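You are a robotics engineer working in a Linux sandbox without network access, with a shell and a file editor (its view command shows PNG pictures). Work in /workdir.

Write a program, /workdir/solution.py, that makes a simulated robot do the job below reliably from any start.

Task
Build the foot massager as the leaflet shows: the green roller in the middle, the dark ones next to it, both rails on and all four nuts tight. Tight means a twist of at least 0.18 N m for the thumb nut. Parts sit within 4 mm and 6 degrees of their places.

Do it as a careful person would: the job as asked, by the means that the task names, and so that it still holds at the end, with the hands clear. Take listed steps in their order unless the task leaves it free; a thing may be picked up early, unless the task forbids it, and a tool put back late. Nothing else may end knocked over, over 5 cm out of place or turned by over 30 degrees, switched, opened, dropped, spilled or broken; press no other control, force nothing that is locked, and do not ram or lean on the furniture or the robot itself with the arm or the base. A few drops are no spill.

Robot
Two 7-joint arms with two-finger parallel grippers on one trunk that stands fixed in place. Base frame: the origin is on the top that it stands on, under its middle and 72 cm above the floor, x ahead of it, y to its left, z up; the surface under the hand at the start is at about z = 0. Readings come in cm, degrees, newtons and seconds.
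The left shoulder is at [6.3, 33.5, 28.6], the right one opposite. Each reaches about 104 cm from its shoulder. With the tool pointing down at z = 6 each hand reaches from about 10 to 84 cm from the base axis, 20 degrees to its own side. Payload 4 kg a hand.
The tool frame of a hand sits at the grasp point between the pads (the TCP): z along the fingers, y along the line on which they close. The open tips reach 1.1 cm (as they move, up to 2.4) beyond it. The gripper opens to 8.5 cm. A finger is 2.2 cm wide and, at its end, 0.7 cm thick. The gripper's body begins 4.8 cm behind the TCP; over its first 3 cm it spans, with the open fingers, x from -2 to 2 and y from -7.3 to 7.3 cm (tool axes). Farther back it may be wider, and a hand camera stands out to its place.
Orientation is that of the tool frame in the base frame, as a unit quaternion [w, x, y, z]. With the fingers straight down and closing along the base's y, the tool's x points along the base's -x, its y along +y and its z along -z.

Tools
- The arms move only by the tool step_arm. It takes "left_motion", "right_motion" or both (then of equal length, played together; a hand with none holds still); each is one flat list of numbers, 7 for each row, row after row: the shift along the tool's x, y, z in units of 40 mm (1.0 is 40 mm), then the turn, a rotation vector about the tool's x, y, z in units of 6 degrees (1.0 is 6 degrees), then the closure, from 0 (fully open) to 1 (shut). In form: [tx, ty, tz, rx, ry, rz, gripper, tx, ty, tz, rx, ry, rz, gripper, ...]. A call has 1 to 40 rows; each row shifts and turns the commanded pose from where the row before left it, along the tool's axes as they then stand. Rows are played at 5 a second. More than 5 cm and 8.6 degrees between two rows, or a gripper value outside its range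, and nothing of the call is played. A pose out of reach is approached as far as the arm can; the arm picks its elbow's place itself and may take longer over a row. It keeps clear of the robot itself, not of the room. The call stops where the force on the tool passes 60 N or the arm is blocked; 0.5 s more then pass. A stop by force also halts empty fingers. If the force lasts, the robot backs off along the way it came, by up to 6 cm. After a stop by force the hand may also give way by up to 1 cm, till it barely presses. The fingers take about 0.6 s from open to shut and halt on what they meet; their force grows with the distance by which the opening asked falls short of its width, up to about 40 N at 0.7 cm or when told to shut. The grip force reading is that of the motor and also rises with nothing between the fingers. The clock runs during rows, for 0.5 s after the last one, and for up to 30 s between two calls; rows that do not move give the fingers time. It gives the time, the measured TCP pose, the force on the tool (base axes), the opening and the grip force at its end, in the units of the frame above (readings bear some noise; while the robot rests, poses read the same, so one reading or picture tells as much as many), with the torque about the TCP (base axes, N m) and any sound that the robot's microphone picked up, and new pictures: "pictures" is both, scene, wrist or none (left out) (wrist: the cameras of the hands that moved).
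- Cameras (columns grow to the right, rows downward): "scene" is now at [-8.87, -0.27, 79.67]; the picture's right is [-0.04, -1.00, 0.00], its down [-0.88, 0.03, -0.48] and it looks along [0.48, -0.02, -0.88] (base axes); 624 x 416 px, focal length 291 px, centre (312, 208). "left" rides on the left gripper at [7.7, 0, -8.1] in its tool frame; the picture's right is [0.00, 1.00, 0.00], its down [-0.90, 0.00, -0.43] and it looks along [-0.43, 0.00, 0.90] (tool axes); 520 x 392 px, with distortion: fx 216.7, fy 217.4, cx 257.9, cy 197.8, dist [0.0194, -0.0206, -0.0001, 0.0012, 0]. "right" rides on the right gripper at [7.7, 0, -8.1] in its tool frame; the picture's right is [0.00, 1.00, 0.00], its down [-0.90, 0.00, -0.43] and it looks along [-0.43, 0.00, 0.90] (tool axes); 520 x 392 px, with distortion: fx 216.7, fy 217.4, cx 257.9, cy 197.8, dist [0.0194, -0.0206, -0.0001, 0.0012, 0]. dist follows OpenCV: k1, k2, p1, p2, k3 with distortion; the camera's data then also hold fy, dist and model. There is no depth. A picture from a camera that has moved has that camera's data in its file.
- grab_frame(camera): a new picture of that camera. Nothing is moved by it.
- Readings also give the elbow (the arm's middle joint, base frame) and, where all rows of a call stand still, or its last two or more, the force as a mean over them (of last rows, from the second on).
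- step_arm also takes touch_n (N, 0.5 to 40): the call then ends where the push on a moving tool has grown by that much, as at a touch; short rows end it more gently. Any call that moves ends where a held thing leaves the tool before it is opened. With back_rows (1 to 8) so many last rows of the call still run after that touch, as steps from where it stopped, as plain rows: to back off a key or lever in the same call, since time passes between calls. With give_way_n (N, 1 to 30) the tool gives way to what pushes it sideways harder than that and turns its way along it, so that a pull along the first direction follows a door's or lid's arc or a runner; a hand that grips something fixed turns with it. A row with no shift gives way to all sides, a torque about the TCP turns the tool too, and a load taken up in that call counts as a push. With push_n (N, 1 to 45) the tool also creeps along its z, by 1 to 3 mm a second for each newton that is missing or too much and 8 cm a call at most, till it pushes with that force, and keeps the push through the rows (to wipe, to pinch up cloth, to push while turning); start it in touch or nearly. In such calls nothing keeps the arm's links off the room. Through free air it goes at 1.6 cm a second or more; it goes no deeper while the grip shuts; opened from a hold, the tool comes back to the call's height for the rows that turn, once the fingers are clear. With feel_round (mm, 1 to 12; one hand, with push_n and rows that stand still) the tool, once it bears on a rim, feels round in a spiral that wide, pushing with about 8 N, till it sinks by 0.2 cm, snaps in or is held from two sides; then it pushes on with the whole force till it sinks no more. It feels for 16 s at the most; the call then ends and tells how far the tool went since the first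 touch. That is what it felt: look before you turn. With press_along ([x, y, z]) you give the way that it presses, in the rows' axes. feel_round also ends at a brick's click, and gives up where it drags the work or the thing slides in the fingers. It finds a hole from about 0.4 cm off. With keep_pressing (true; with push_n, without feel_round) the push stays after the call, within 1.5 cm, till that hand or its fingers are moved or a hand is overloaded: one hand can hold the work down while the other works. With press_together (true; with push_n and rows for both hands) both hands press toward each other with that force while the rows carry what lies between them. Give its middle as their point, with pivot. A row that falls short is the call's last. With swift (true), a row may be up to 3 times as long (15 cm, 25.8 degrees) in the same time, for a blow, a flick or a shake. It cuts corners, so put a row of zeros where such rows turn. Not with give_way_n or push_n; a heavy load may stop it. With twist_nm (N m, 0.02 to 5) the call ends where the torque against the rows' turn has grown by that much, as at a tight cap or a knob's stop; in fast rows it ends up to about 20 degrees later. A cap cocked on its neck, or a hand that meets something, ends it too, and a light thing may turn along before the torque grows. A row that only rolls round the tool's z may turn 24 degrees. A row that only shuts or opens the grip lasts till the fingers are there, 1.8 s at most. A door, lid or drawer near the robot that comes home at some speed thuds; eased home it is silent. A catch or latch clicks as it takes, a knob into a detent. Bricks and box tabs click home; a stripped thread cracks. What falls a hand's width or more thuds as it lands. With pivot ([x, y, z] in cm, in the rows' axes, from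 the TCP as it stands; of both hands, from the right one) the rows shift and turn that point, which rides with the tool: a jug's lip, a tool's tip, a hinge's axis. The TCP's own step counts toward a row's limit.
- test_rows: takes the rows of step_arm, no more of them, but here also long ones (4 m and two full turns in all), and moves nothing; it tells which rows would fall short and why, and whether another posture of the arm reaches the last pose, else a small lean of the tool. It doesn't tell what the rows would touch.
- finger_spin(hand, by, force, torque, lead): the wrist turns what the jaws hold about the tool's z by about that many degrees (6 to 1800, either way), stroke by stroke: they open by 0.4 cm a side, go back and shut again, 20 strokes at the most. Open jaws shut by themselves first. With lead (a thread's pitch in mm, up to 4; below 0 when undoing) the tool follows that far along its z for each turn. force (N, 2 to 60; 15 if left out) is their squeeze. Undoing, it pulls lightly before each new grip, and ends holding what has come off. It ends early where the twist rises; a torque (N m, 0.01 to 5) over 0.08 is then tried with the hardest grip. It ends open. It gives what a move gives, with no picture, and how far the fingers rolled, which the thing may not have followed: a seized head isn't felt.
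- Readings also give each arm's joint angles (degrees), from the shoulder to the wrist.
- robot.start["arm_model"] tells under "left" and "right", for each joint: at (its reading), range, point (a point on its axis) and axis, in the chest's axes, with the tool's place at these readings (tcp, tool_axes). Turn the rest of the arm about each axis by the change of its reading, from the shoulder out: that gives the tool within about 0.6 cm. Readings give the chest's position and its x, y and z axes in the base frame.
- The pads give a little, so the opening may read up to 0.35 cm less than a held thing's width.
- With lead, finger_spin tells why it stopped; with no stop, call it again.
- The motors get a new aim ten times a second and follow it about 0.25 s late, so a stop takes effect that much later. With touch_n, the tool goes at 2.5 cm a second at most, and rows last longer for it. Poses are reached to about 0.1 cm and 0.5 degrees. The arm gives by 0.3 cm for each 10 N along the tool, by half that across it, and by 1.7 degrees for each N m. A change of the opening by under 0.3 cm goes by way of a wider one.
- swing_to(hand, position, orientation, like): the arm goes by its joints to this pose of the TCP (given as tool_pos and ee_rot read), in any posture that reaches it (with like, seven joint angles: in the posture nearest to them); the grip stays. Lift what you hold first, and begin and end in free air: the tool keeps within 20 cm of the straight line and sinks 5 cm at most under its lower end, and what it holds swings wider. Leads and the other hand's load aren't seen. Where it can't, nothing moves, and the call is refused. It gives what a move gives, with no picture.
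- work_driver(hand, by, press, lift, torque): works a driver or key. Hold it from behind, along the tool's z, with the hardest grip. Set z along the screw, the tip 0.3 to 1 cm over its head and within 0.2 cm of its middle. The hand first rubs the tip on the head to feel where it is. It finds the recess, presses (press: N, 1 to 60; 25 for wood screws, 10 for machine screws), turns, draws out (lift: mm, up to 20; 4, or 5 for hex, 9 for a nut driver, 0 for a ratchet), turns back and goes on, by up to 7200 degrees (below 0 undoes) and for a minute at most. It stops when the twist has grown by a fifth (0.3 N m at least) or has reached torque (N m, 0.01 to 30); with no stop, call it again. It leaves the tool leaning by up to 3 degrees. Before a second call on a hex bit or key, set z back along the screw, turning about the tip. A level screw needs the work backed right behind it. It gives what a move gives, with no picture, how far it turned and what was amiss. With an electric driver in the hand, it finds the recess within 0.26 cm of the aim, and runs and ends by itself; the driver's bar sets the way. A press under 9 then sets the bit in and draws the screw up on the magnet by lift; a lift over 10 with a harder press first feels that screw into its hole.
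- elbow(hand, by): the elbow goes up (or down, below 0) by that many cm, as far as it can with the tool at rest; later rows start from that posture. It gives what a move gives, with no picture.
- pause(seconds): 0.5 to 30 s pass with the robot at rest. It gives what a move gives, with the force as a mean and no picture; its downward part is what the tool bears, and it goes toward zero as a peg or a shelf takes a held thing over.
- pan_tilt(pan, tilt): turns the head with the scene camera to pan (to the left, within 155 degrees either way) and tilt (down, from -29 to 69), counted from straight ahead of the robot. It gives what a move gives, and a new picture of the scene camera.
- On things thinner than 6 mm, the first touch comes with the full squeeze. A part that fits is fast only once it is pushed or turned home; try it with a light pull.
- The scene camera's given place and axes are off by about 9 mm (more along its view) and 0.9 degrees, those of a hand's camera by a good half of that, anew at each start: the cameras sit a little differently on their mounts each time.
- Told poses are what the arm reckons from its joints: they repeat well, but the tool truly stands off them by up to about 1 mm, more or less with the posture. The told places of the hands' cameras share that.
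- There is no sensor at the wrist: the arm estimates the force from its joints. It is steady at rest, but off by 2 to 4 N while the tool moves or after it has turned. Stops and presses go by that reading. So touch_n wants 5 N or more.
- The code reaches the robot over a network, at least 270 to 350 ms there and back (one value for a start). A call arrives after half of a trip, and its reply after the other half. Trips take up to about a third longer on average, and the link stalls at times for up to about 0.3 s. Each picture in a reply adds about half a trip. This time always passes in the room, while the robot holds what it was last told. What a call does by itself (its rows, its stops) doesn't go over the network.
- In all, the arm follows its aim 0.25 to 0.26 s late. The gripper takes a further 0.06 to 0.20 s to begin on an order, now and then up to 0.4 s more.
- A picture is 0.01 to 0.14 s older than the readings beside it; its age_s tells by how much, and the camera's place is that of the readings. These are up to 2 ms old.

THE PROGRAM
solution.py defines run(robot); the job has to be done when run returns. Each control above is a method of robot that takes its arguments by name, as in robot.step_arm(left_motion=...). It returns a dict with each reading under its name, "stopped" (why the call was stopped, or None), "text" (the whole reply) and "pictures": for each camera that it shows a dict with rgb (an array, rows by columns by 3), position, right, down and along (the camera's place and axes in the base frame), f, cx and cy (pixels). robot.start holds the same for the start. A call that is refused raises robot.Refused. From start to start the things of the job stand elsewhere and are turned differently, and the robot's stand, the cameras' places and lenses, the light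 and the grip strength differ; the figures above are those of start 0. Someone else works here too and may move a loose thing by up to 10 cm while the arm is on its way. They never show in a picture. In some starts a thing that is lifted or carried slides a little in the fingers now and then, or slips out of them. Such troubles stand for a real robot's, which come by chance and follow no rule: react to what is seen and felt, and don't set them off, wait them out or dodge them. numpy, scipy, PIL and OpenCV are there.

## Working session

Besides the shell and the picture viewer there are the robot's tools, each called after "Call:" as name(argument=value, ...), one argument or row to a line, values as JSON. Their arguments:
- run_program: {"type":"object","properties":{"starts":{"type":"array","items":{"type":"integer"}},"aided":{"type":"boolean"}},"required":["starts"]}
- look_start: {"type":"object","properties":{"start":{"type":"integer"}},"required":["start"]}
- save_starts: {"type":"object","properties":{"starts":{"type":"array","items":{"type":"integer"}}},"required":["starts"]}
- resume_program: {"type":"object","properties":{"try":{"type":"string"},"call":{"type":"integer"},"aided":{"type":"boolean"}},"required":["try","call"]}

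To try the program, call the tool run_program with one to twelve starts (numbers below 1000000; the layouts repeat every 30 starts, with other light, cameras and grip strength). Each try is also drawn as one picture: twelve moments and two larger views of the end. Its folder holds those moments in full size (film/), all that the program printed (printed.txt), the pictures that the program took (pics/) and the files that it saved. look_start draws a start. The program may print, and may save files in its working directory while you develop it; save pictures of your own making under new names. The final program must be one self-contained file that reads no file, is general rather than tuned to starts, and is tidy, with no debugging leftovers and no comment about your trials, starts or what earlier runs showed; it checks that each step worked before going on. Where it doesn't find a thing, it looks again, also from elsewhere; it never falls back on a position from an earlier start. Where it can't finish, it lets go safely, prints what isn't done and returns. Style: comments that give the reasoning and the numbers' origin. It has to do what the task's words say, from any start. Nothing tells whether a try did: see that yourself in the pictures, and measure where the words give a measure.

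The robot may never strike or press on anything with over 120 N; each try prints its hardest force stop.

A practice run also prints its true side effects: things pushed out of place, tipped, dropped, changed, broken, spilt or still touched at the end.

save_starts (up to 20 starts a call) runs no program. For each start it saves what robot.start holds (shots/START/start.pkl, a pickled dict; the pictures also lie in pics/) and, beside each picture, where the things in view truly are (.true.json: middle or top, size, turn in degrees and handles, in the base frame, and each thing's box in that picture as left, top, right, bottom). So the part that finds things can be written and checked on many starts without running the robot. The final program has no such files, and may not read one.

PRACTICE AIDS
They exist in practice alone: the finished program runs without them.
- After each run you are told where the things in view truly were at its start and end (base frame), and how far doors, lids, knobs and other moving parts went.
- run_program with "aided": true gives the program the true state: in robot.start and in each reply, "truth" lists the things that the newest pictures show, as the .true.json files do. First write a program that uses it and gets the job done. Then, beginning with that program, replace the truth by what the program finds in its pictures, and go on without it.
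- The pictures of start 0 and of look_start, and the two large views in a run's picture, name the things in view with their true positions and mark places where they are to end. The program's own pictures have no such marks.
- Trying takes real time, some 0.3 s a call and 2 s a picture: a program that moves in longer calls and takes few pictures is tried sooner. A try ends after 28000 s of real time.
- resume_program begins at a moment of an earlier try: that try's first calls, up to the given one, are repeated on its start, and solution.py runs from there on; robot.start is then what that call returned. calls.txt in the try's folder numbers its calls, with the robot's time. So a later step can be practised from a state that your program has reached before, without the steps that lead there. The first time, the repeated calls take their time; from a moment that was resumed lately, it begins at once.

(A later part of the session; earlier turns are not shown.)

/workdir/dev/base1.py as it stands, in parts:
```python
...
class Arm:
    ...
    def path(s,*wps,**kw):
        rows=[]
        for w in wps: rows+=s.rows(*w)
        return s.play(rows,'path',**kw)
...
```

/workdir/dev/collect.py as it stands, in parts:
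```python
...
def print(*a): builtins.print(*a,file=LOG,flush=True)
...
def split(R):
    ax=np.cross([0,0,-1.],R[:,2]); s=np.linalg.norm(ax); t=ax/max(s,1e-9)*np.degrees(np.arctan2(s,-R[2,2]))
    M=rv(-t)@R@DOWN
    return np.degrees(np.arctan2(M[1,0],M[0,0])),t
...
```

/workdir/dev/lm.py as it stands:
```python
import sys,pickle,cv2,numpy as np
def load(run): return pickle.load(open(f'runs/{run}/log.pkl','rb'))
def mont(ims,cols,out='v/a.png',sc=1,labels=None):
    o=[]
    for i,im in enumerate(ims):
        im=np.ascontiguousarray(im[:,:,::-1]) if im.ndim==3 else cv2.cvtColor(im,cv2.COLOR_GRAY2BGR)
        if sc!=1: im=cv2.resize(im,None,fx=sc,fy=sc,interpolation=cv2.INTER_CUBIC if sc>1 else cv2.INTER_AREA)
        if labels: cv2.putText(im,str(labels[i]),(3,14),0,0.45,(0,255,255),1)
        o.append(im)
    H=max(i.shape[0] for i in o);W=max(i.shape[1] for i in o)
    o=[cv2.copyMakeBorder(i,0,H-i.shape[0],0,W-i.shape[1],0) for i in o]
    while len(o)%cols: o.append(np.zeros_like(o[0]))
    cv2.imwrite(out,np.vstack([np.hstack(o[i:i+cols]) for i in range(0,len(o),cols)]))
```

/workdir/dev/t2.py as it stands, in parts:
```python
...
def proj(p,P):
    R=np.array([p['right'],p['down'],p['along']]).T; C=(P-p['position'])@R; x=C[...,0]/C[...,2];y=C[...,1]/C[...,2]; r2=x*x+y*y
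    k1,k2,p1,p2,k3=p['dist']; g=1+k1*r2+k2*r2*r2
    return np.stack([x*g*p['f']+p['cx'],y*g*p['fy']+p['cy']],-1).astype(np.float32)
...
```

View /workdir/v/a.png

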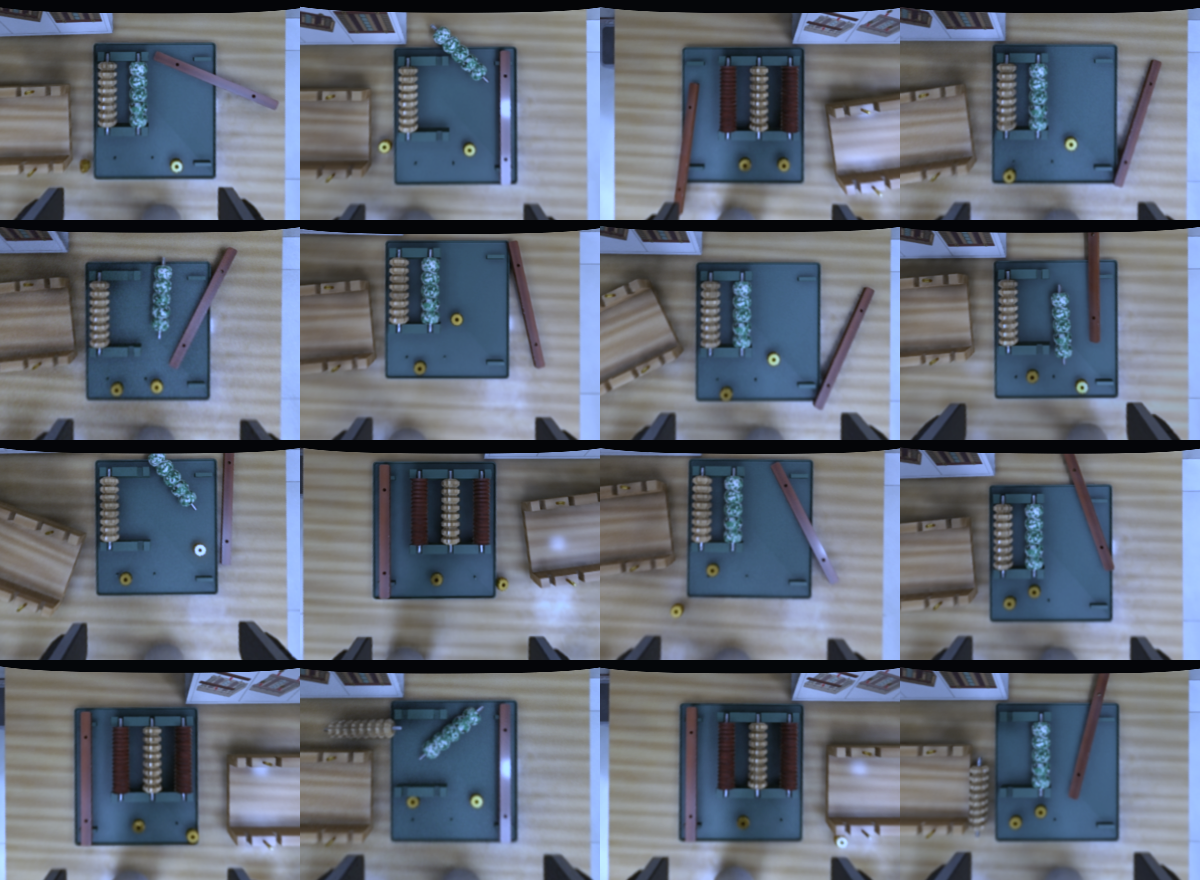

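View /workdir/v/b.png

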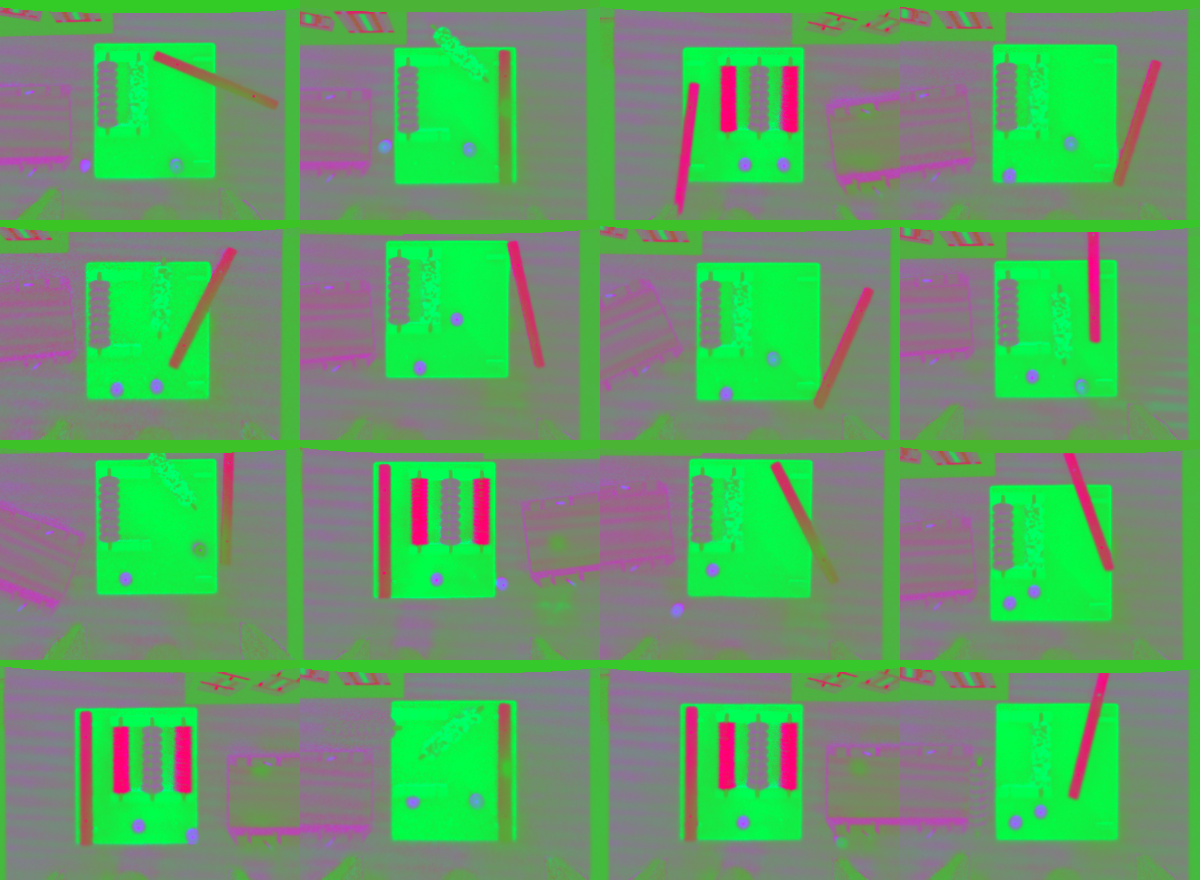

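```bash
cd /workdir; mkdir -p src; cat > src/a_core.py <<'E'
import itertools

import cv2
import numpy as np
from scipy import ndimage, signal
from scipy.spatial.transform import Rotation

# ---------------------------------------------------------------- poses
# Lengths are in cm and angles in degrees. A pose is a 4 x 4 matrix.

inv = np.linalg.inv
norm = np.linalg.norm
UP = np.array([0., 0., 1.])


def pose(x=0., y=0., z=0., rx=0., ry=0., rz=0.):
    """A shift and a turn, the turn as a rotation vector."""
    T = np.eye(4)
    T[:3, :3] = cv2.Rodrigues(np.radians([rx, ry, rz]))[0]
    T[:3, 3] = x, y, z
    return T


def six(T):
    """The six numbers that pose() takes."""
    return np.r_[T[:3, 3], Rotation.from_matrix(T[:3, :3]).as_rotvec(degrees=True)]


def apply(T, points):
    return np.asarray(points, float) @ T[:3, :3].T + T[:3, 3]


def wrap(angle):
    return (angle + 180) % 360 - 180


def heading(v):
    return np.degrees(np.arctan2(v[1], v[0]))


def unit(v):
    return v / (norm(v, axis=-1, keepdims=True) + 1e-12)


def corners(box):
    """The corners of a box, which is given as (x0, x1, y0, y1, z0, z1)."""
    return np.array(list(itertools.product(box[:2], box[2:4], box[4:])), float)


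# ---------------------------------------------------------------- the hand

OPEN = 8.5
CAMERA = pose(7.7, 0, -8.15, -20.0, -20.0, 88.33)     # the hand camera in the tool frame


def tip(width):
    """How far the finger tips reach beyond the TCP: they swing on links 5.75 long."""
    return np.sqrt(5.75 ** 2 - (3.7 - (OPEN - width) / 2) ** 2) - 3.3


def finger_boxes(width):
    """Pad, its thicker back and the links of the finger on the tool's +y side."""
    h, t = width / 2, tip(width)
    return [(-1.1, 1.1, h, h + .75, t - 3.9, t),
            (-.8, .8, h, h + 1.35, t - 4.3, t - .7),
            (-2, 2, h, h + 3.3, t - 7, t - 4.2)]

E
cat > src/b_shapes.py <<'E'

# ---------------------------------------------------------------- the things
# All sizes were measured on the kit. Each thing has its own axes: x along its length, z up.
# outline(eye) gives points on the edges that a camera at `eye` sees, and their directions.

PITCH = 5.6                # between the frame's slots
WALL_TOP = 4.8
STUD_X, STUD_Y, STUD_TOP = 8.4, 7.4, 6.9
AXLE_Z = 4.0               # a seated roller's axis
RAIL_Z = 5.25              # a seated rail's middle
NUT_Z = 6.6                # a tight nut's middle


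def line(a, b, step=.5):
    a, b = np.array(a, float), np.array(b, float)
    n = max(1, round(norm(b - a) / step))
    return a + np.outer((np.arange(n) + .5) / n, b - a), np.tile(unit(b - a), (n, 1))


def circle(centre, radius, count):
    a = np.arange(count) * 2 * np.pi / count
    c, s = np.cos(a), np.sin(a)
    return centre + radius * np.c_[c, s, 0 * a], np.c_[-s, c, 0 * a]


def rectangle(x0, x1, y0, y1, z, step=.5, trim=.2):
    """The four sides, without the corners, which are rounded."""
    return ([line([x0 + trim, y, z], [x1 - trim, y, z], step) for y in (y0, y1)]
            + [line([x, y0 + trim, z], [x, y1 - trim, z], step / 2) for x in (x0, x1)])


def joined(pieces):
    return np.vstack([p for p, _ in pieces]), np.vstack([d for _, d in pieces])


def stud_outline(x, y, eye, z0):
    across = unit(np.cross(UP, eye - [x, y, 0])) * .3
    return [line([x, y, z0 + .1] + s * across, [x, y, STUD_TOP - .25] + s * across, .2) for s in (-1, 1)]


class Frame:
    """The frame, with the rails that are on it (by the side, +1 or -1, of their wall)."""

    def __init__(self, rails=(), nuts=()):
        self.rails, self.nuts = rails, nuts

    def outline(self, eye):
        # The slots' chamfered mouths, 1.14 wide, cut each wall's top into six pieces.
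        cuts = [-13.4] + [k * PITCH + s * .57 for k in range(-2, 3) for s in (-1, 1)] + [13.4]
        pieces = []
        for side in (-1, 1):
            if side in self.rails:
                P, D = Rail().outline(eye - [0, side * STUD_Y, RAIL_Z], holes=False)
                pieces.append((P + [0, side * STUD_Y, RAIL_Z], D))
            else:
                for x0, x1 in zip(cuts[::2], cuts[1::2]):
                    pieces += rectangle(x0, x1, side * STUD_Y - .9, side * STUD_Y + .9, WALL_TOP, .7)
            for end in (-1, 1):
                if (end, side) not in self.nuts:
                    foot = WALL_TOP + .9 * (side in self.rails)
                    pieces += stud_outline(end * STUD_X, side * STUD_Y, eye, foot)
        return joined(pieces)


class Rail:
    def outline(self, eye, holes=True):
        pieces = []
        # Where a side faces the camera, its lower edge is the one that stands out.
        for s in (-1, 1):
            z = -.45 if s * eye[1] > 1 else .45
            pieces.append(line([-13.2, s, z], [13.2, s, z], .6))
            z = -.45 if s * eye[0] > 13.5 else .45
            pieces.append(line([s * 13.5, -.7, z], [s * 13.5, .7, z], .15))
            if holes:
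                pieces.append(circle([s * STUD_X, 0, .45], .36, 12))
        return joined(pieces)

E
cat > src/c_view.py <<'E'

# ---------------------------------------------------------------- pictures

class View:
    """One picture of a hand camera. `mount` is that camera's error on its mount."""

    def __init__(self, picture, width, mount):
        self.rgb = picture['rgb'].astype(np.float32)
        self.told = np.eye(4)
        axes = np.array([picture['right'], picture['down'], picture['along']]).T
        self.told[:3, :3] = Rotation.from_matrix(axes).as_matrix()
        self.told[:3, 3] = picture['position']
        self.tool = self.told @ inv(CAMERA)
        self.mount = mount
        self.focal = np.array([picture['f'], picture['fy']])
        self.centre = np.array([picture['cx'], picture['cy']])
        self.dist = picture['dist']
        # Brightness and two colour differences; brass on wood shows mainly in the latter.
        r, g, b = cv2.split(self.rgb)
        self.tones = np.dstack([(r + g + b) / 3, r - g, g - b])
        self.level = cv2.GaussianBlur(self.tones[..., 0], (0, 0), 4) + 20
        self.clear = np.zeros(self.level.shape, np.uint8)
        self.clear[4:-55, 4:-4] = 1                     # the gripper's body fills the last rows
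        for side in (-1, 1):
            pad, back, link = (corners(box) for box in finger_boxes(width))
            root = corners((-2, 2, 0, 5, -7.5, -7.5))
            for points in (np.vstack([pad, back]), np.vstack([link, root])):
                self.hide(apply(self.tool, points * [1, side, 1]), 8)

    @property
    def camera(self):
        return self.told @ pose(*self.mount)

    def project(self, points):
        C = apply(inv(self.camera), points)
        x, y = (C[..., k] / np.maximum(C[..., 2], .3) for k in (0, 1))
        r2 = np.minimum(x * x + y * y, 3)               # the lens model holds inside the picture only
        k1, k2, p1, p2, k3 = self.dist
        gain = 1 + r2 * (k1 + r2 * (k2 + r2 * k3))
        return np.stack([x * gain + 2 * p1 * x * y + p2 * (r2 + 2 * x * x),
                         y * gain + p1 * (r2 + 2 * y * y) + 2 * p2 * x * y], -1) * self.focal + self.centre

    def hide(self, points, margin=3):
        """Disregards what lies behind the hull of these points."""
        hull = cv2.convexHull(self.project(points).astype(np.int32))
        cv2.fillConvexPoly(self.clear, hull, 0)
        cv2.polylines(self.clear, [hull], True, 0, 2 * margin)

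    def sees(self, pixels):
        return sample(self.clear, pixels, cv2.INTER_NEAREST) > 0

    def trace(self, shape, T):
        """The shape's outline points that are in sight, their pixels and the edges' normals there."""
        P, D = shape.outline(apply(inv(T), self.camera[:3, 3]))
        pixels = self.project(apply(T, P))
        normals = unit(self.project(apply(T, P + .02 * D)) - pixels)[:, ::-1] * [1, -1]
        seen = self.sees(pixels)
        return P[seen], pixels[seen], normals[seen]

    def edges(self, shape, T, reach):
        """Looks across the outline, `reach` pixels each way, for the edge that is really there."""
        P, pixels, normals = self.trace(shape, T)
        steps = np.arange(-reach - 1.5, reach + 1.6, .25)
        across = pixels[:, None] + steps[:, None] * normals[:, None]
        along = (normals[:, ::-1] * [1, -1])[:, None]
        profile = sum(sample(self.tones, across + k * along, cv2.INTER_CUBIC) for k in (-1, 0, 1)) / 3
        slope = norm(ndimage.gaussian_filter1d(profile, 2, axis=1, order=1), axis=2) * 4
        slope /= sample(self.level, pixels)[:, None]
        inner = slope[:, 6:-6]
        peaks = (inner >= slope[:, 5:-7]) & (inner >= slope[:, 7:-5])
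        merit = peaks * inner * np.exp(-.7 * (steps[6:-6] / reach) ** 2)
        rows, best = np.arange(len(P)), merit.argmax(1) + 6
        a, b, c = (slope[rows, best + k] for k in (-1, 0, 1))
        offset = steps[best] + np.clip(.125 * (a - c) / np.minimum(a - 2 * b + c, -1e-9), -.2, .2)
        # A change of 1 % a pixel is grain or wood figure, one of 5 % is surely an edge.
        weight = np.clip((b - .01) / .04, 0, 1) * peaks.any(1)
        return P, pixels + offset[:, None] * normals, normals, weight

    def flow(self):
        return edge_field(self.tones, self.level, 1.2)


def sample(image, pixels, how=cv2.INTER_LINEAR):
    """The image at these pixels, and zero outside it."""
    shape = pixels.shape[:-1] + image.shape[2:]
    if pixels.size == 0:
        return np.zeros(shape, image.dtype)
    grid = pixels.astype(np.float32).reshape(len(pixels), -1, 2)
    return cv2.remap(image, grid, None, how).reshape(shape)


def edge_field(tones, level, blur):
    """Each pixel's edge as a complex number of twice its angle, so that dark-to-light and
    light-to-dark count alike and clutter cancels; its size levels off at 1."""
    tones = cv2.GaussianBlur(tones, (0, 0), .7)
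    slope = (cv2.Sobel(tones, -1, 1, 0) + 1j * cv2.Sobel(tones, -1, 0, 1)) / (8 * level[..., None])
    field = (slope ** 2).sum(2) / ((abs(slope) ** 2).sum(2) + .04 ** 2)
    return ndimage.gaussian_filter(field, blur).astype(np.complex64)


def misfit(view, T, edges):
    P, found, normals, _ = edges
    return ((view.project(apply(T, P)) - found) * normals).sum(1)


def descend(x, sigma, residuals, weights, scale):
    """Gauss-Newton steps on residuals in pixels, robust beyond `scale`, with x held to zero by sigma."""
    for _ in range(3):
        r = residuals(x)
        J = np.array([(residuals(x + 1e-3 * e) - r) / 1e-3 for e in np.eye(len(x))])
        # Neighbouring edge points share their errors, so each counts as one of a pixel's noise.
        Jw = J * weights / (1 + (r / scale) ** 2)
        x = x - np.linalg.solve(Jw @ J.T + np.diag(sigma ** -2.), Jw @ r + x / sigma ** 2)
    return x


def support(shape, T, views):
    """The share of the outline in sight that lies on real edges."""
    hits = []
    for view in views:
        edges = view.edges(shape, T, 2)
        hits.append(edges[3] * np.exp(-(misfit(view, T, edges) / 1.2) ** 2))
    hits = np.concatenate(hits)
    return hits.sum() / (len(hits) + 5)


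def fit(shape, prior, sigma, views, tries=4):
    """The pose near `prior` whose outline fits the pictures best, and its support.
    sigma tells how far off the prior may be, along and about the shape's own axes."""
    sigma = np.maximum(sigma, 1e-3)
    # Rate many poses roughly first: ribs and slots repeat, so there are false fits close by.
    guesses = np.random.default_rng(0).normal(size=(6000, 6)) * sigma
    guesses[0] = 0
    rating = -.003 * ((guesses / sigma) ** 2).sum(1)
    for view in views:
        P, pixels, normals = view.trace(shape, prior)
        if len(P) > 5:
            few = slice(None, None, 1 + len(P) // 200)
            J = np.array([view.project(apply(prior @ pose(*(.01 * e)), P[few])) - pixels[few] for e in np.eye(6)])
            field = (view.flow() * view.clear).astype(np.complex64)
            seen = sample(np.dstack([field.real, field.imag]), pixels[few] + np.tensordot(guesses, J / .01, 1))
            wanted = (normals[few] @ [1, 1j]) ** 2
            rating += (seen[..., 0] * wanted.real + seen[..., 1] * wanted.imag).mean(1) / len(views)
    results = []
    for _ in range(tries):
        x = guesses[rating.argmax()]
        rating[norm((guesses - x) / sigma, axis=1) < .8] = -9
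        for reach in (4, 3, 2, 1.5):
            edges = [view.edges(shape, prior @ pose(*x), reach) for view in views]
            x = descend(x, sigma,
                        lambda x: np.concatenate([misfit(v, prior @ pose(*x), e) for v, e in zip(views, edges)]),
                        np.concatenate([e[3] for e in edges]), reach / 3)
        share = support(shape, prior @ pose(*x), views)
        results.append((share - .003 * ((x / sigma) ** 2).sum(), share, prior @ pose(*x)))
    _, share, T = max(results, key=lambda result: result[0])
    return T, share


def calibrate(views, frame):
    """Finds the camera's error on its mount from pictures of the frame from several sides.
    The views share one `mount`, which is set. Returns the frame's pose and its support."""
    shape, mount = Frame(), views[0].mount
    places = [fit(shape, frame, [.6, .6, .5, 1, 1, 1.5], [view], 6)[0] for view in views]
    sigma = np.array([2, 2, .05, .1, .1, 3] + [.5] * 3 + [.8] * 3)
    x = np.r_[np.zeros(6), mount]

    def residuals(x):
        mount[:] = x[6:]
        return np.concatenate([misfit(v, frame @ pose(*x[:6]), e) for v, e in zip(views, edges)])

    for reach, scale in ((1.5, 5), (3, 1), (2, .6), (1.5, .5)):
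        edges = [view.edges(shape, place, reach) for view, place in zip(views, places)]
        x = descend(x, sigma, residuals, np.concatenate([e[3] for e in edges]), scale)
        mount[:] = x[6:]
        places = [frame @ pose(*x[:6])] * len(views)
    return places[0], support(shape, places[0], views)

E
cat > dev/lib.py <<'E'
import sys,glob,pickle,time
for f in sorted(glob.glob('/workdir/src/*.py')): exec(compile(open(f).read(),f,'exec'))
sys.path.insert(0,'/workdir/dev')
from lm import load,mont
np.set_printoptions(precision=2,suppress=True,linewidth=200)
S=(1,2,3,4,6,11,15,19,23,24,25,28)
def overlay(v,items,sc=2,mask=True):
    im=v.rgb.copy()
    if mask: im[v.clear==0]=im[v.clear==0]*.7+[0,0,50]
    im=cv2.resize(im.astype(np.uint8),None,fx=sc,fy=sc,interpolation=cv2.INTER_CUBIC)
    for shape,T,*c in items:
        for u in v.trace(shape,T)[1]:
            u=(u+.5)*sc-.5; cv2.circle(im,(int(round(u[0])),int(round(u[1]))),1,c[0] if c else (0,255,255),-1)
    return im
def crop(v,im,c,half,sc=2):
    u=np.round(v.project(np.array(c,float))*sc).astype(int); im=cv2.copyMakeBorder(im,1000,1000,1000,1000,0); u=np.clip(u,-500,1500)+1000
    return im[u[1]-half[1]:u[1]+half[1],u[0]-half[0]:u[0]+half[0]]
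def truth(L,name):
    out={}
    for d in L:
        for t in d['truth'] or []:
            if name in t['name'] and 'tray' not in t['name'].replace(name,''): out[tuple(t['centre'])]=t
    return list(out.values())
E
cat > dev/t3.py <<'E'
exec(open('dev/lib.py').read())
out={};ims=[]
for s in S:
    L=load(f'014_start{s}'); t=truth(L,'frame')[0]; F=pose(*t['centre'][:2],0,0,0,t['yaw'])
    for h in ('left','right'):
        m=np.zeros(6); t0=time.time()
        vs=[View(d['pic'],d['w'],m) for d in L if d['hand']==h and d['name'] in('park','cal0','cal1','cal2')]
        T,sup=calibrate(vs,F@pose(.4,-.3,0,0,0,1))
        each=[fit(Frame(),T,[.3,.3,.15,.2,.2,.7],[v]) for v in vs]
        print(s,h[0],six(inv(F)@T),'%.2f'%sup,m,'| each',np.array([six(inv(T)@e[0]) for e in each[1:]]).std(0),np.array([e[1] for e in each]),'%.1fs'%(time.time()-t0))
        out[s,h]=(m,T)
        if s==1: ims+=[overlay(v,[(Frame(),T)],1)[::-1,::-1] for v in vs[1:]]
pickle.dump(out,open('dev/cal.pkl','wb')); mont(ims,3)
E
python dev/t3.py
```

```text
1 l [ 0.01  0.    0.   -0.02 -0.04 -0.3 ] 0.90 [ 0.32 -0.1   0.31  0.4   0.36 -0.07] | each [0.01 0.01 0.01 0.02 0.03 0.01] [0.89 0.89 0.89 0.87] 2.2s
1 r [ 0.1  -0.02 -0.01  0.   -0.02 -0.18] 0.85 [ 0.55  0.38 -0.43 -0.24  0.06  0.06] | each [0.01 0.01 0.   0.04 0.   0.03] [0.78 0.87 0.85 0.88] 2.1s
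2 l [-0.02  0.02  0.    0.03 -0.01 -0.03] 0.85 [ 0.43 -0.14  0.32 -0.52 -0.16  0.15] | each [0.01 0.   0.   0.02 0.05 0.03] [0.83 0.87 0.82 0.83] 2.1s
2 r [ 0.08  0.03 -0.   -0.   -0.03  0.03] 0.81 [ 0.34 -0.35 -0.52  0.15  0.07  0.19] | each [0.01 0.01 0.02 0.02 0.03 0.02] [0.75 0.84 0.83 0.82] 1.8s
3 l [ 0.07  0.07 -0.01  0.02 -0.08  0.26] 0.87 [-0.2  -0.4  -0.95 -0.04 -0.41 -0.23] | each [0.01 0.   0.01 0.02 0.09 0.01] [0.87 0.87 0.85 0.86] 2.1s
3 r [-0.02 -0.04  0.    0.02  0.01  0.27] 0.82 [-0.24 -0.18  0.18 -0.07  0.4  -0.05] | each [0.   0.   0.   0.03 0.03 0.03] [0.79 0.81 0.82 0.84] 2.1s
4 l [-0.03 -0.01  0.    0.01  0.05 -0.33] 0.89 [-0.63 -0.02  0.36  0.02  0.26  0.28] | each [0.01 0.   0.01 0.02 0.05 0.01] [0.92 0.88 0.87 0.85] 2.0s
4 r [-0.03  0.06  0.    0.08  0.01 -0.14] 0.83 [-0.29 -0.16  0.21 -0.64 -0.1  -0.19] | each [0.01 0.01 0.02 0.03 0.01 0.03] [0.79 0.83 0.83 0.85] 2.0s
6 l [-0.01 -0.04 -0.01 -0.03  0.    0.32] 0.83 [ 0.21  0.21 -0.9   0.09  0.43 -0.39] | each [0.   0.   0.02 0.02 0.04 0.01] [0.83 0.85 0.81 0.81] 2.0s
6 r [-0.05 -0.06 -0.   -0.01  0.01  0.32] 0.86 [-0.14  0.1  -0.07  0.09 -0.04 -0.01] | each [0.   0.   0.02 0.02 0.02 0.01] [0.8  0.88 0.85 0.88] 2.1s
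11 l [ 0.08  0.16  0.    0.05 -0.05 -0.34] 0.79 [-0.2   0.43  0.26 -0.17  0.83  0.14] | each [0.01 0.   0.03 0.06 0.14 0.04] [0.8  0.82 0.76 0.82] 2.0s
11 r [ 0.11  0.1   0.    0.12 -0.04 -0.2 ] 0.83 [-0.51  0.17  0.21 -0.03  0.42 -0.01] | each [0.01 0.01 0.02 0.01 0.06 0.03] [0.81 0.85 0.84 0.82] 2.3s
15 l [ 0.04 -0.04 -0.01 -0.01 -0.01  0.44] 0.81 [ 0.04  0.26 -0.61 -0.22  0.18  0.06] | each [0.01 0.   0.01 0.03 0.04 0.01] [0.82 0.81 0.76 0.79] 2.2s
15 r [ 0.    0.05 -0.    0.05 -0.02  0.43] 0.84 [ 0.33  0.61  0.14 -0.16 -0.23  0.41] | each [0.01 0.01 0.01 0.03 0.02 0.02] [0.77 0.9  0.83 0.86] 2.2s
19 l [-0.06 -0.06  0.   -0.06  0.11  0.24] 0.84 [-0.13  0.45  0.43  0.03 -0.39  0.63] | each [0.01 0.   0.02 0.02 0.04 0.02] [0.85 0.85 0.8  0.84] 2.1s
19 r [ 0.06 -0.   -0.01 -0.05  0.01  0.19] 0.84 [-0.64  0.61 -0.52 -0.13 -0.3   0.51] | each [0.01 0.   0.01 0.01 0.04 0.05] [0.78 0.84 0.83 0.89] 2.2s
23 l [-0.15 -0.02 -0.    0.02  0.04 -0.54] 0.88 [-0.12 -0.03 -0.45 -0.06  0.6   0.38] | each [0.01 0.01 0.02 0.08 0.06 0.02] [0.89 0.89 0.86 0.87] 2.2s
23 r [-0.09  0.01  0.    0.04 -0.08 -0.52] 0.81 [ 0.24  0.14  0.18  0.07  0.06 -0.79] | each [0.01 0.01 0.   0.03 0.05 0.04] [0.78 0.81 0.81 0.82] 2.0s
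24 l [ 0.01  0.01  0.   -0.04 -0.02  0.17] 0.88 [ 0.3  -0.13  0.38 -0.38 -0.23 -0.39] | each [0.   0.   0.02 0.01 0.06 0.02] [0.9  0.89 0.85 0.86] 2.1s
24 r [ 0.05  0.02 -0.   -0.04 -0.02  0.18] 0.85 [ 0.03  0.02 -0.39 -0.11 -0.34  0.14] | each [0.   0.   0.01 0.03 0.03 0.02] [0.8  0.86 0.85 0.86] 1.9s
25 l [ 0.01  0.   -0.   -0.01 -0.02 -0.24] 0.88 [ 0.14 -0.51 -0.48  0.05  0.09  0.41] | each [0.01 0.   0.01 0.04 0.07 0.01] [0.87 0.88 0.86 0.87] 2.0s
25 r [ 0.06  0.03  0.01  0.02 -0.04 -0.24] 0.80 [-0.03  0.39  1.03  0.24 -0.49 -0.11] | each [0.01 0.01 0.01 0.01 0.03 0.03] [0.78 0.8  0.77 0.82] 1.9s
28 l [ 0.03  0.04 -0.    0.06 -0.04 -0.1 ] 0.86 [-0.1   0.02 -0.1  -0.1   0.8   0.01] | each [0.   0.   0.01 0.01 0.03 0.01] [0.84 0.84 0.87 0.85] 2.1s
28 r [ 0.07  0.06 -0.    0.   -0.03 -0.01] 0.82 [-0.16  0.28  0.03  0.12  0.36  0.08] | each [0.01 0.   0.01 0.03 0.05 0.01] [0.79 0.86 0.77 0.81] 2.0s
```

View /workdir/v/a.png

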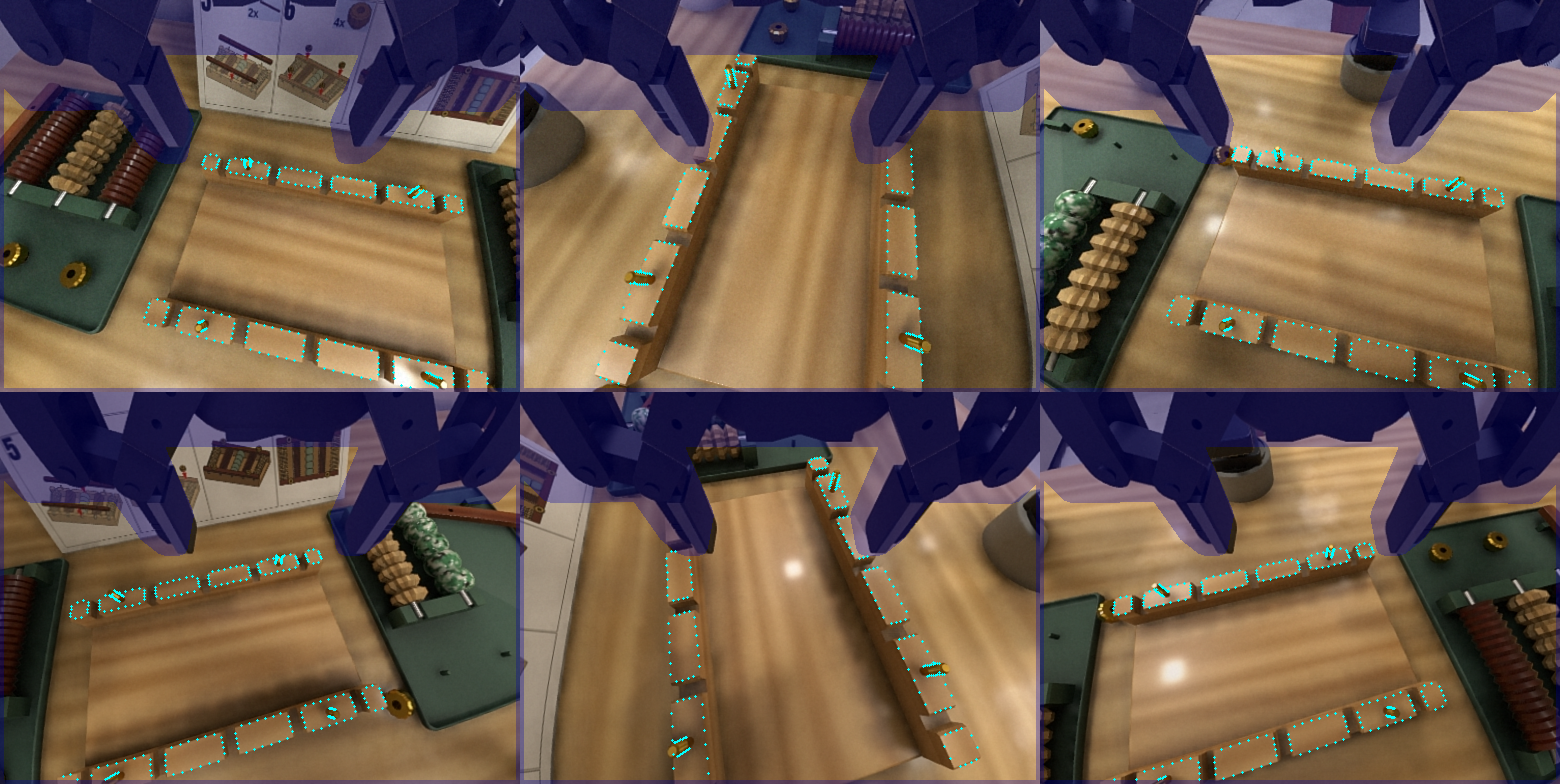

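```bash
cd /workdir; cat > dev/t4.py <<'E'
exec(open('dev/lib.py').read())
from v0 import grid
cal=pickle.load(open('dev/cal.pkl','rb')); ims=[]
for s,key in ((1,'B toothed roller [35.0, 28'),(1,'B ribbed'),(1,'B jade'),(24,'B toothed roller [35.0, -'),):
    L=load(f'014_start{s}'); d=[d for d in L if d['name'].startswith(key)][0]
    v=View(d['pic'],d['w'],cal[s,d['hand']][0]); c=np.array(eval(d['name'][d['name'].index('['):]))
    A=np.array([1.,0,0]); e=v.camera[:3,3]-c; print(e); B=unit(np.cross(A,e))
    ra,rb,res=(-9,9),(-2.4,2.4),.0125
    a=np.arange(*ra,res);b=np.arange(*rb,res); P=c+a[None,:,None]*A+b[:,None,None]*B
    im=np.clip(sample(v.rgb,v.project(P),cv2.INTER_CUBIC)*1.4,0,255).astype(np.uint8)
    ims.append(grid(im,ra,rb,res)[:,:,::-1])
mont(ims,1)
E
python dev/t4.py
```

```text
[-0.281 -7.72  16.286]
[-0.251 -7.68  16.255]
[ 0.564  7.488 17.177]
[ 0.039  7.882 16.902]
```

View /workdir/v/a.png

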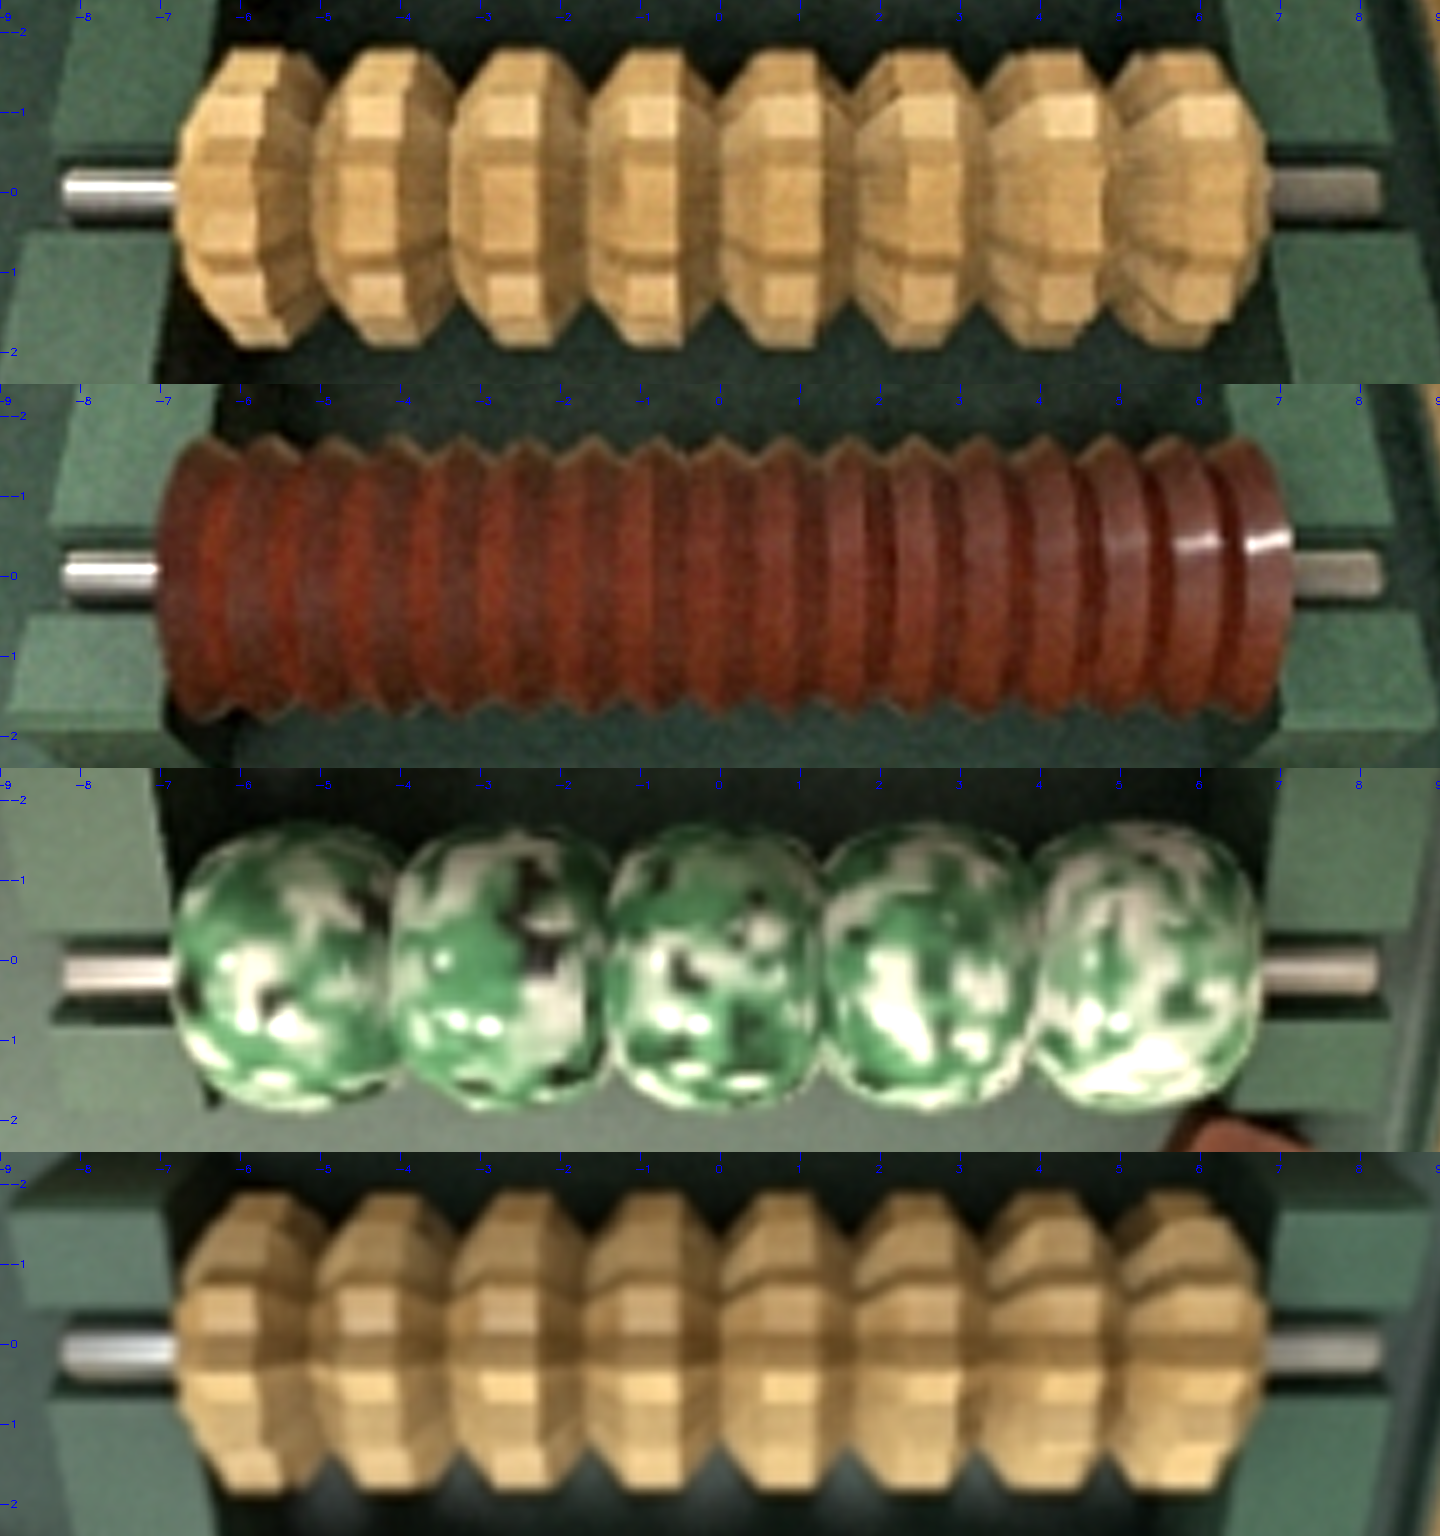

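```bash
cd /workdir; cat >> src/b_shapes.py <<'E'

class Turned:
    """A body of revolution. Its profile is a list of (place along the axis, radius)."""

    def __init__(self, profile, axes, rings=()):
        self.profile, self.axes, self.rings = np.array(profile, float), np.array(axes, float), rings

    def outline(self, eye):
        eye = self.axes @ eye                           # from here on the axis is z
        z, r = self.profile.T
        rise, flare = np.diff(z), np.diff(r)
        pieces = []
        for k in range(len(z) - 1):
            # The two lines along which the view grazes this cone.
            graze = (r[k] + flare[k] / max(rise[k], 1e-6) * (eye[2] - z[k])) / norm(eye[:2])
            if rise[k] > 0 and abs(graze) < 1:
                for a in np.radians(heading(eye)) + np.array([-1, 1]) * np.arccos(graze):
                    pieces.append(line(*([r[i] * np.cos(a), r[i] * np.sin(a), z[i]] for i in (k, k + 1)), .25))
            # A ridge is part of the outline where one of its two faces is turned away.
            if k and flare[k - 1] * rise[k] > flare[k] * rise[k - 1]:
                P, D = circle([0, 0, z[k]], r[k], int(8 + 16 * r[k]))
                outward, upward = P[:, :2] @ eye[:2] / r[k] - r[k], eye[2] - z[k]
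                below, above = (rise[i] * outward > flare[i] * upward for i in (k - 1, k))
                pieces.append((P[below != above], D[below != above]))
        pieces += [circle([0, 0, height], radius, 16) for height, radius in self.rings]
        P, D = joined(pieces)
        ray = P[:, None] + np.arange(.1, 4, .1)[:, None] * unit(eye - P)[:, None]
        inside = ((norm(ray[..., :2], axis=2) < np.interp(ray[..., 2], z, r) - .02)
                  & (ray[..., 2] > z[0]) & (ray[..., 2] < z[-1]))
        seen = ~inside.any(1)
        return P[seen] @ self.axes, D[seen] @ self.axes


def roller(count, piece):
    """A roller whose 12.8 long body repeats one piece, on a steel axle 0.6 thick and 16.2 long."""
    body = [(-6.4 + (k + u) * 12.8 / count, r) for k in range(count) for u, r in piece] + [(6.4, piece[0][1])]
    axle = [(6.4, .3), (8.1, .3), (8.1, 0)]
    return Turned([(-x, r) for x, r in axle[::-1]] + body + axle, np.eye(3)[[1, 2, 0]])


SHAPES = {
    'jade': roller(5, [(0, 1.15), (.15, 1.55), (.37, 1.76), (.63, 1.76), (.85, 1.55)]),
    'ribbed': roller(16, [(0, 1.72), (.5, 1.45)]),
    'toothed': roller(8, [(0, 1.15), (.3, 1.8), (.7, 1.8)]),
    'rail': Rail(),
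    'nut': Turned([(-.9, 0), (-.9, .78), (-.3, .78), (-.3, 1.26), (.7, 1.26), (.9, 1.05), (.9, 0)], np.eye(3),
                  rings=[(.9, .41), (-.9, .41)]),
}

E
cat > dev/t5.py <<'E'
exec(open('dev/lib.py').read())
cal=pickle.load(open('dev/cal.pkl','rb')); ims=[];lab=[]
rng=np.random.default_rng(1)
for s in S:
    L=load(f'014_start{s}'); TT=truth(L,'')
    for i,d in enumerate(L):
        if not d['name'].startswith('A thumb'): continue
        c=eval(d['name'][d['name'].index('['):]); t=[t for t in TT if np.allclose(t['centre'],c)][0]
        vs=[View(e['pic'],e['w'],cal[s,e['hand']][0]) for e in L[i:i+2]]
        T0=pose(*c); T,sup=fit(SHAPES['nut'],T0@pose(*rng.normal(size=2)*.3,-.2),[.5,.5,.3,2,2,0] if t['tilt']==0 else [.5,.5,.3,30,30,0],vs)
        print(s,c,t['tilt'],six(inv(T0)@T),'%.2f'%sup)
        for v in vs:
            if len(ims)<48: ims.append(crop(v,overlay(v,[(SHAPES['nut'],T)],4),c,(85,85),4)[::-1,::-1])
mont(ims,8)
E
python dev/t5.py
```

```text
1 [21.0, 23.0, 1.4] 0 [ 0.02  0.05 -0.26  0.12 -0.12  0.  ] 0.58
1 [19.6, -16.8, 1.1] 52 [ -0.08  -0.13  -0.03 -53.85   0.11  -0.  ] 0.89
1 [19.9, -36.0, 1.4] 0 [-0.09 -0.12 -0.42 -0.02 -0.35  0.  ] 0.67
2 [21.0, 13.0, 1.4] 0 [ 0.01  0.09 -0.24 -0.61 -0.1  -0.  ] 0.57
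2 [24.8, -26.8, 0.9] 0 [-0.01 -0.14 -0.29 -0.23 -0.6   0.  ] 0.57
2 [24.3, -44.3, 1.4] 0 [-0.02  0.03 -0.21  0.01 -0.97  0.  ] 0.62
3 [21.0, 23.0, 1.4] 0 [ 0.13 -0.   -0.34 -1.11 -0.07  0.  ] 0.59
3 [18.7, -22.4, 1.4] 0 [-0.06 -0.1  -0.48  0.56  0.34  0.  ] 0.49
3 [25.2, -34.8, 1.4] 0 [-0.08 -0.1  -0.39  0.03 -0.79  0.  ] 0.55
4 [7.2, 8.1, 0.9] 0 [-0.07  0.04  0.    0.27 -0.22  0.  ] 0.79
4 [19.4, -25.2, 1.4] 0 [ 0.04 -0.03 -0.36  0.58  0.28  0.  ] 0.55
4 [20.0, -33.3, 1.4] 0 [-0.02 -0.08 -0.5  -0.12 -0.4   0.  ] 0.58
6 [23.6, 11.0, 1.4] 0 [-0.09  0.03 -0.21 -0.71  0.22 -0.  ] 0.53
6 [24.2, -36.0, 1.4] 0 [-0.12 -0.01 -0.38 -0.19 -0.38 -0.  ] 0.59
6 [34.1, -43.5, 1.4] 0 [-0.05  0.06 -0.16 -0.22 -1.42  0.  ] 0.60
11 [21.0, 23.0, 1.4] 0 [ 0.08  0.11 -0.32 -0.41  0.12 -0.  ] 0.56
11 [18.6, -25.0, 1.4] 0 [ 0.07 -0.08 -0.37  0.49  0.12 -0.  ] 0.52
11 [25.7, -34.6, 1.4] 0 [-0.03 -0.13 -0.51 -0.17 -0.84 -0.  ] 0.50
15 [21.0, 28.0, 1.4] 0 [-0.13  0.   -0.39 -0.33  0.37  0.  ] 0.64
15 [21.6, -21.6, 1.4] 0 [ 0.05 -0.01 -0.27  1.01 -0.3  -0.  ] 0.58
15 [19.5, -31.7, 1.4] 0 [-0.04 -0.08 -0.5  -0.1  -0.13 -0.  ] 0.62
19 [23.2, 20.7, 1.4] 0 [-0.11  0.16 -0.15 -0.59 -0.01 -0.  ] 0.57
19 [25.4, -25.0, 1.4] 0 [-0.08 -0.04 -0.33  0.7  -0.36  0.  ] 0.62
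19 [31.3, -40.4, 1.4] 0 [-0.05  0.03 -0.22 -0.17 -1.02  0.  ] 0.65
23 [24.8, 12.5, 1.1] 18 [ 0.06  0.04 -0.02 16.46 -5.98  0.  ] 0.75
23 [19.0, -21.7, 0.9] 0 [-0.2   0.11 -0.32  0.19 -0.02 -0.  ] 0.68
23 [27.6, -29.1, 1.4] 0 [-0.07  0.04 -0.31  0.82 -0.56 -0.  ] 0.59
24 [21.0, 23.0, 1.4] 0 [-0.02  0.11 -0.28 -0.01 -0.23 -0.  ] 0.60
24 [21.0, -23.0, 1.4] 0 [-0.03 -0.11 -0.38  0.46 -0.19 -0.  ] 0.54
24 [23.4, -28.1, 1.4] 0 [-0.06 -0.11 -0.39  0.32 -0.4   0.  ] 0.57
25 [19.0, 20.0, 1.4] 0 [-0.01  0.04 -0.27 -0.78  0.17  0.  ] 0.62
25 [25.2, -23.4, 1.4] 0 [-0.01 -0.14 -0.34  0.41 -0.73  0.  ] 0.49
25 [25.3, -36.0, 1.4] 0 [-0.11 -0.14 -0.48 -0.12 -0.01  0.  ] 0.49
28 [16.9, 10.6, 0.9] 0 [-0.24  0.08 -0.65 -0.32 -0.26  0.  ] 0.64
28 [21.0, -23.0, 1.4] 0 [ 0.01 -0.16 -0.41  0.42 -0.37  0.  ] 0.44
28 [23.2, -28.1, 1.4] 0 [-0.02 -0.17 -0.46 -0.08 -0.42 -0.  ] 0.52
```

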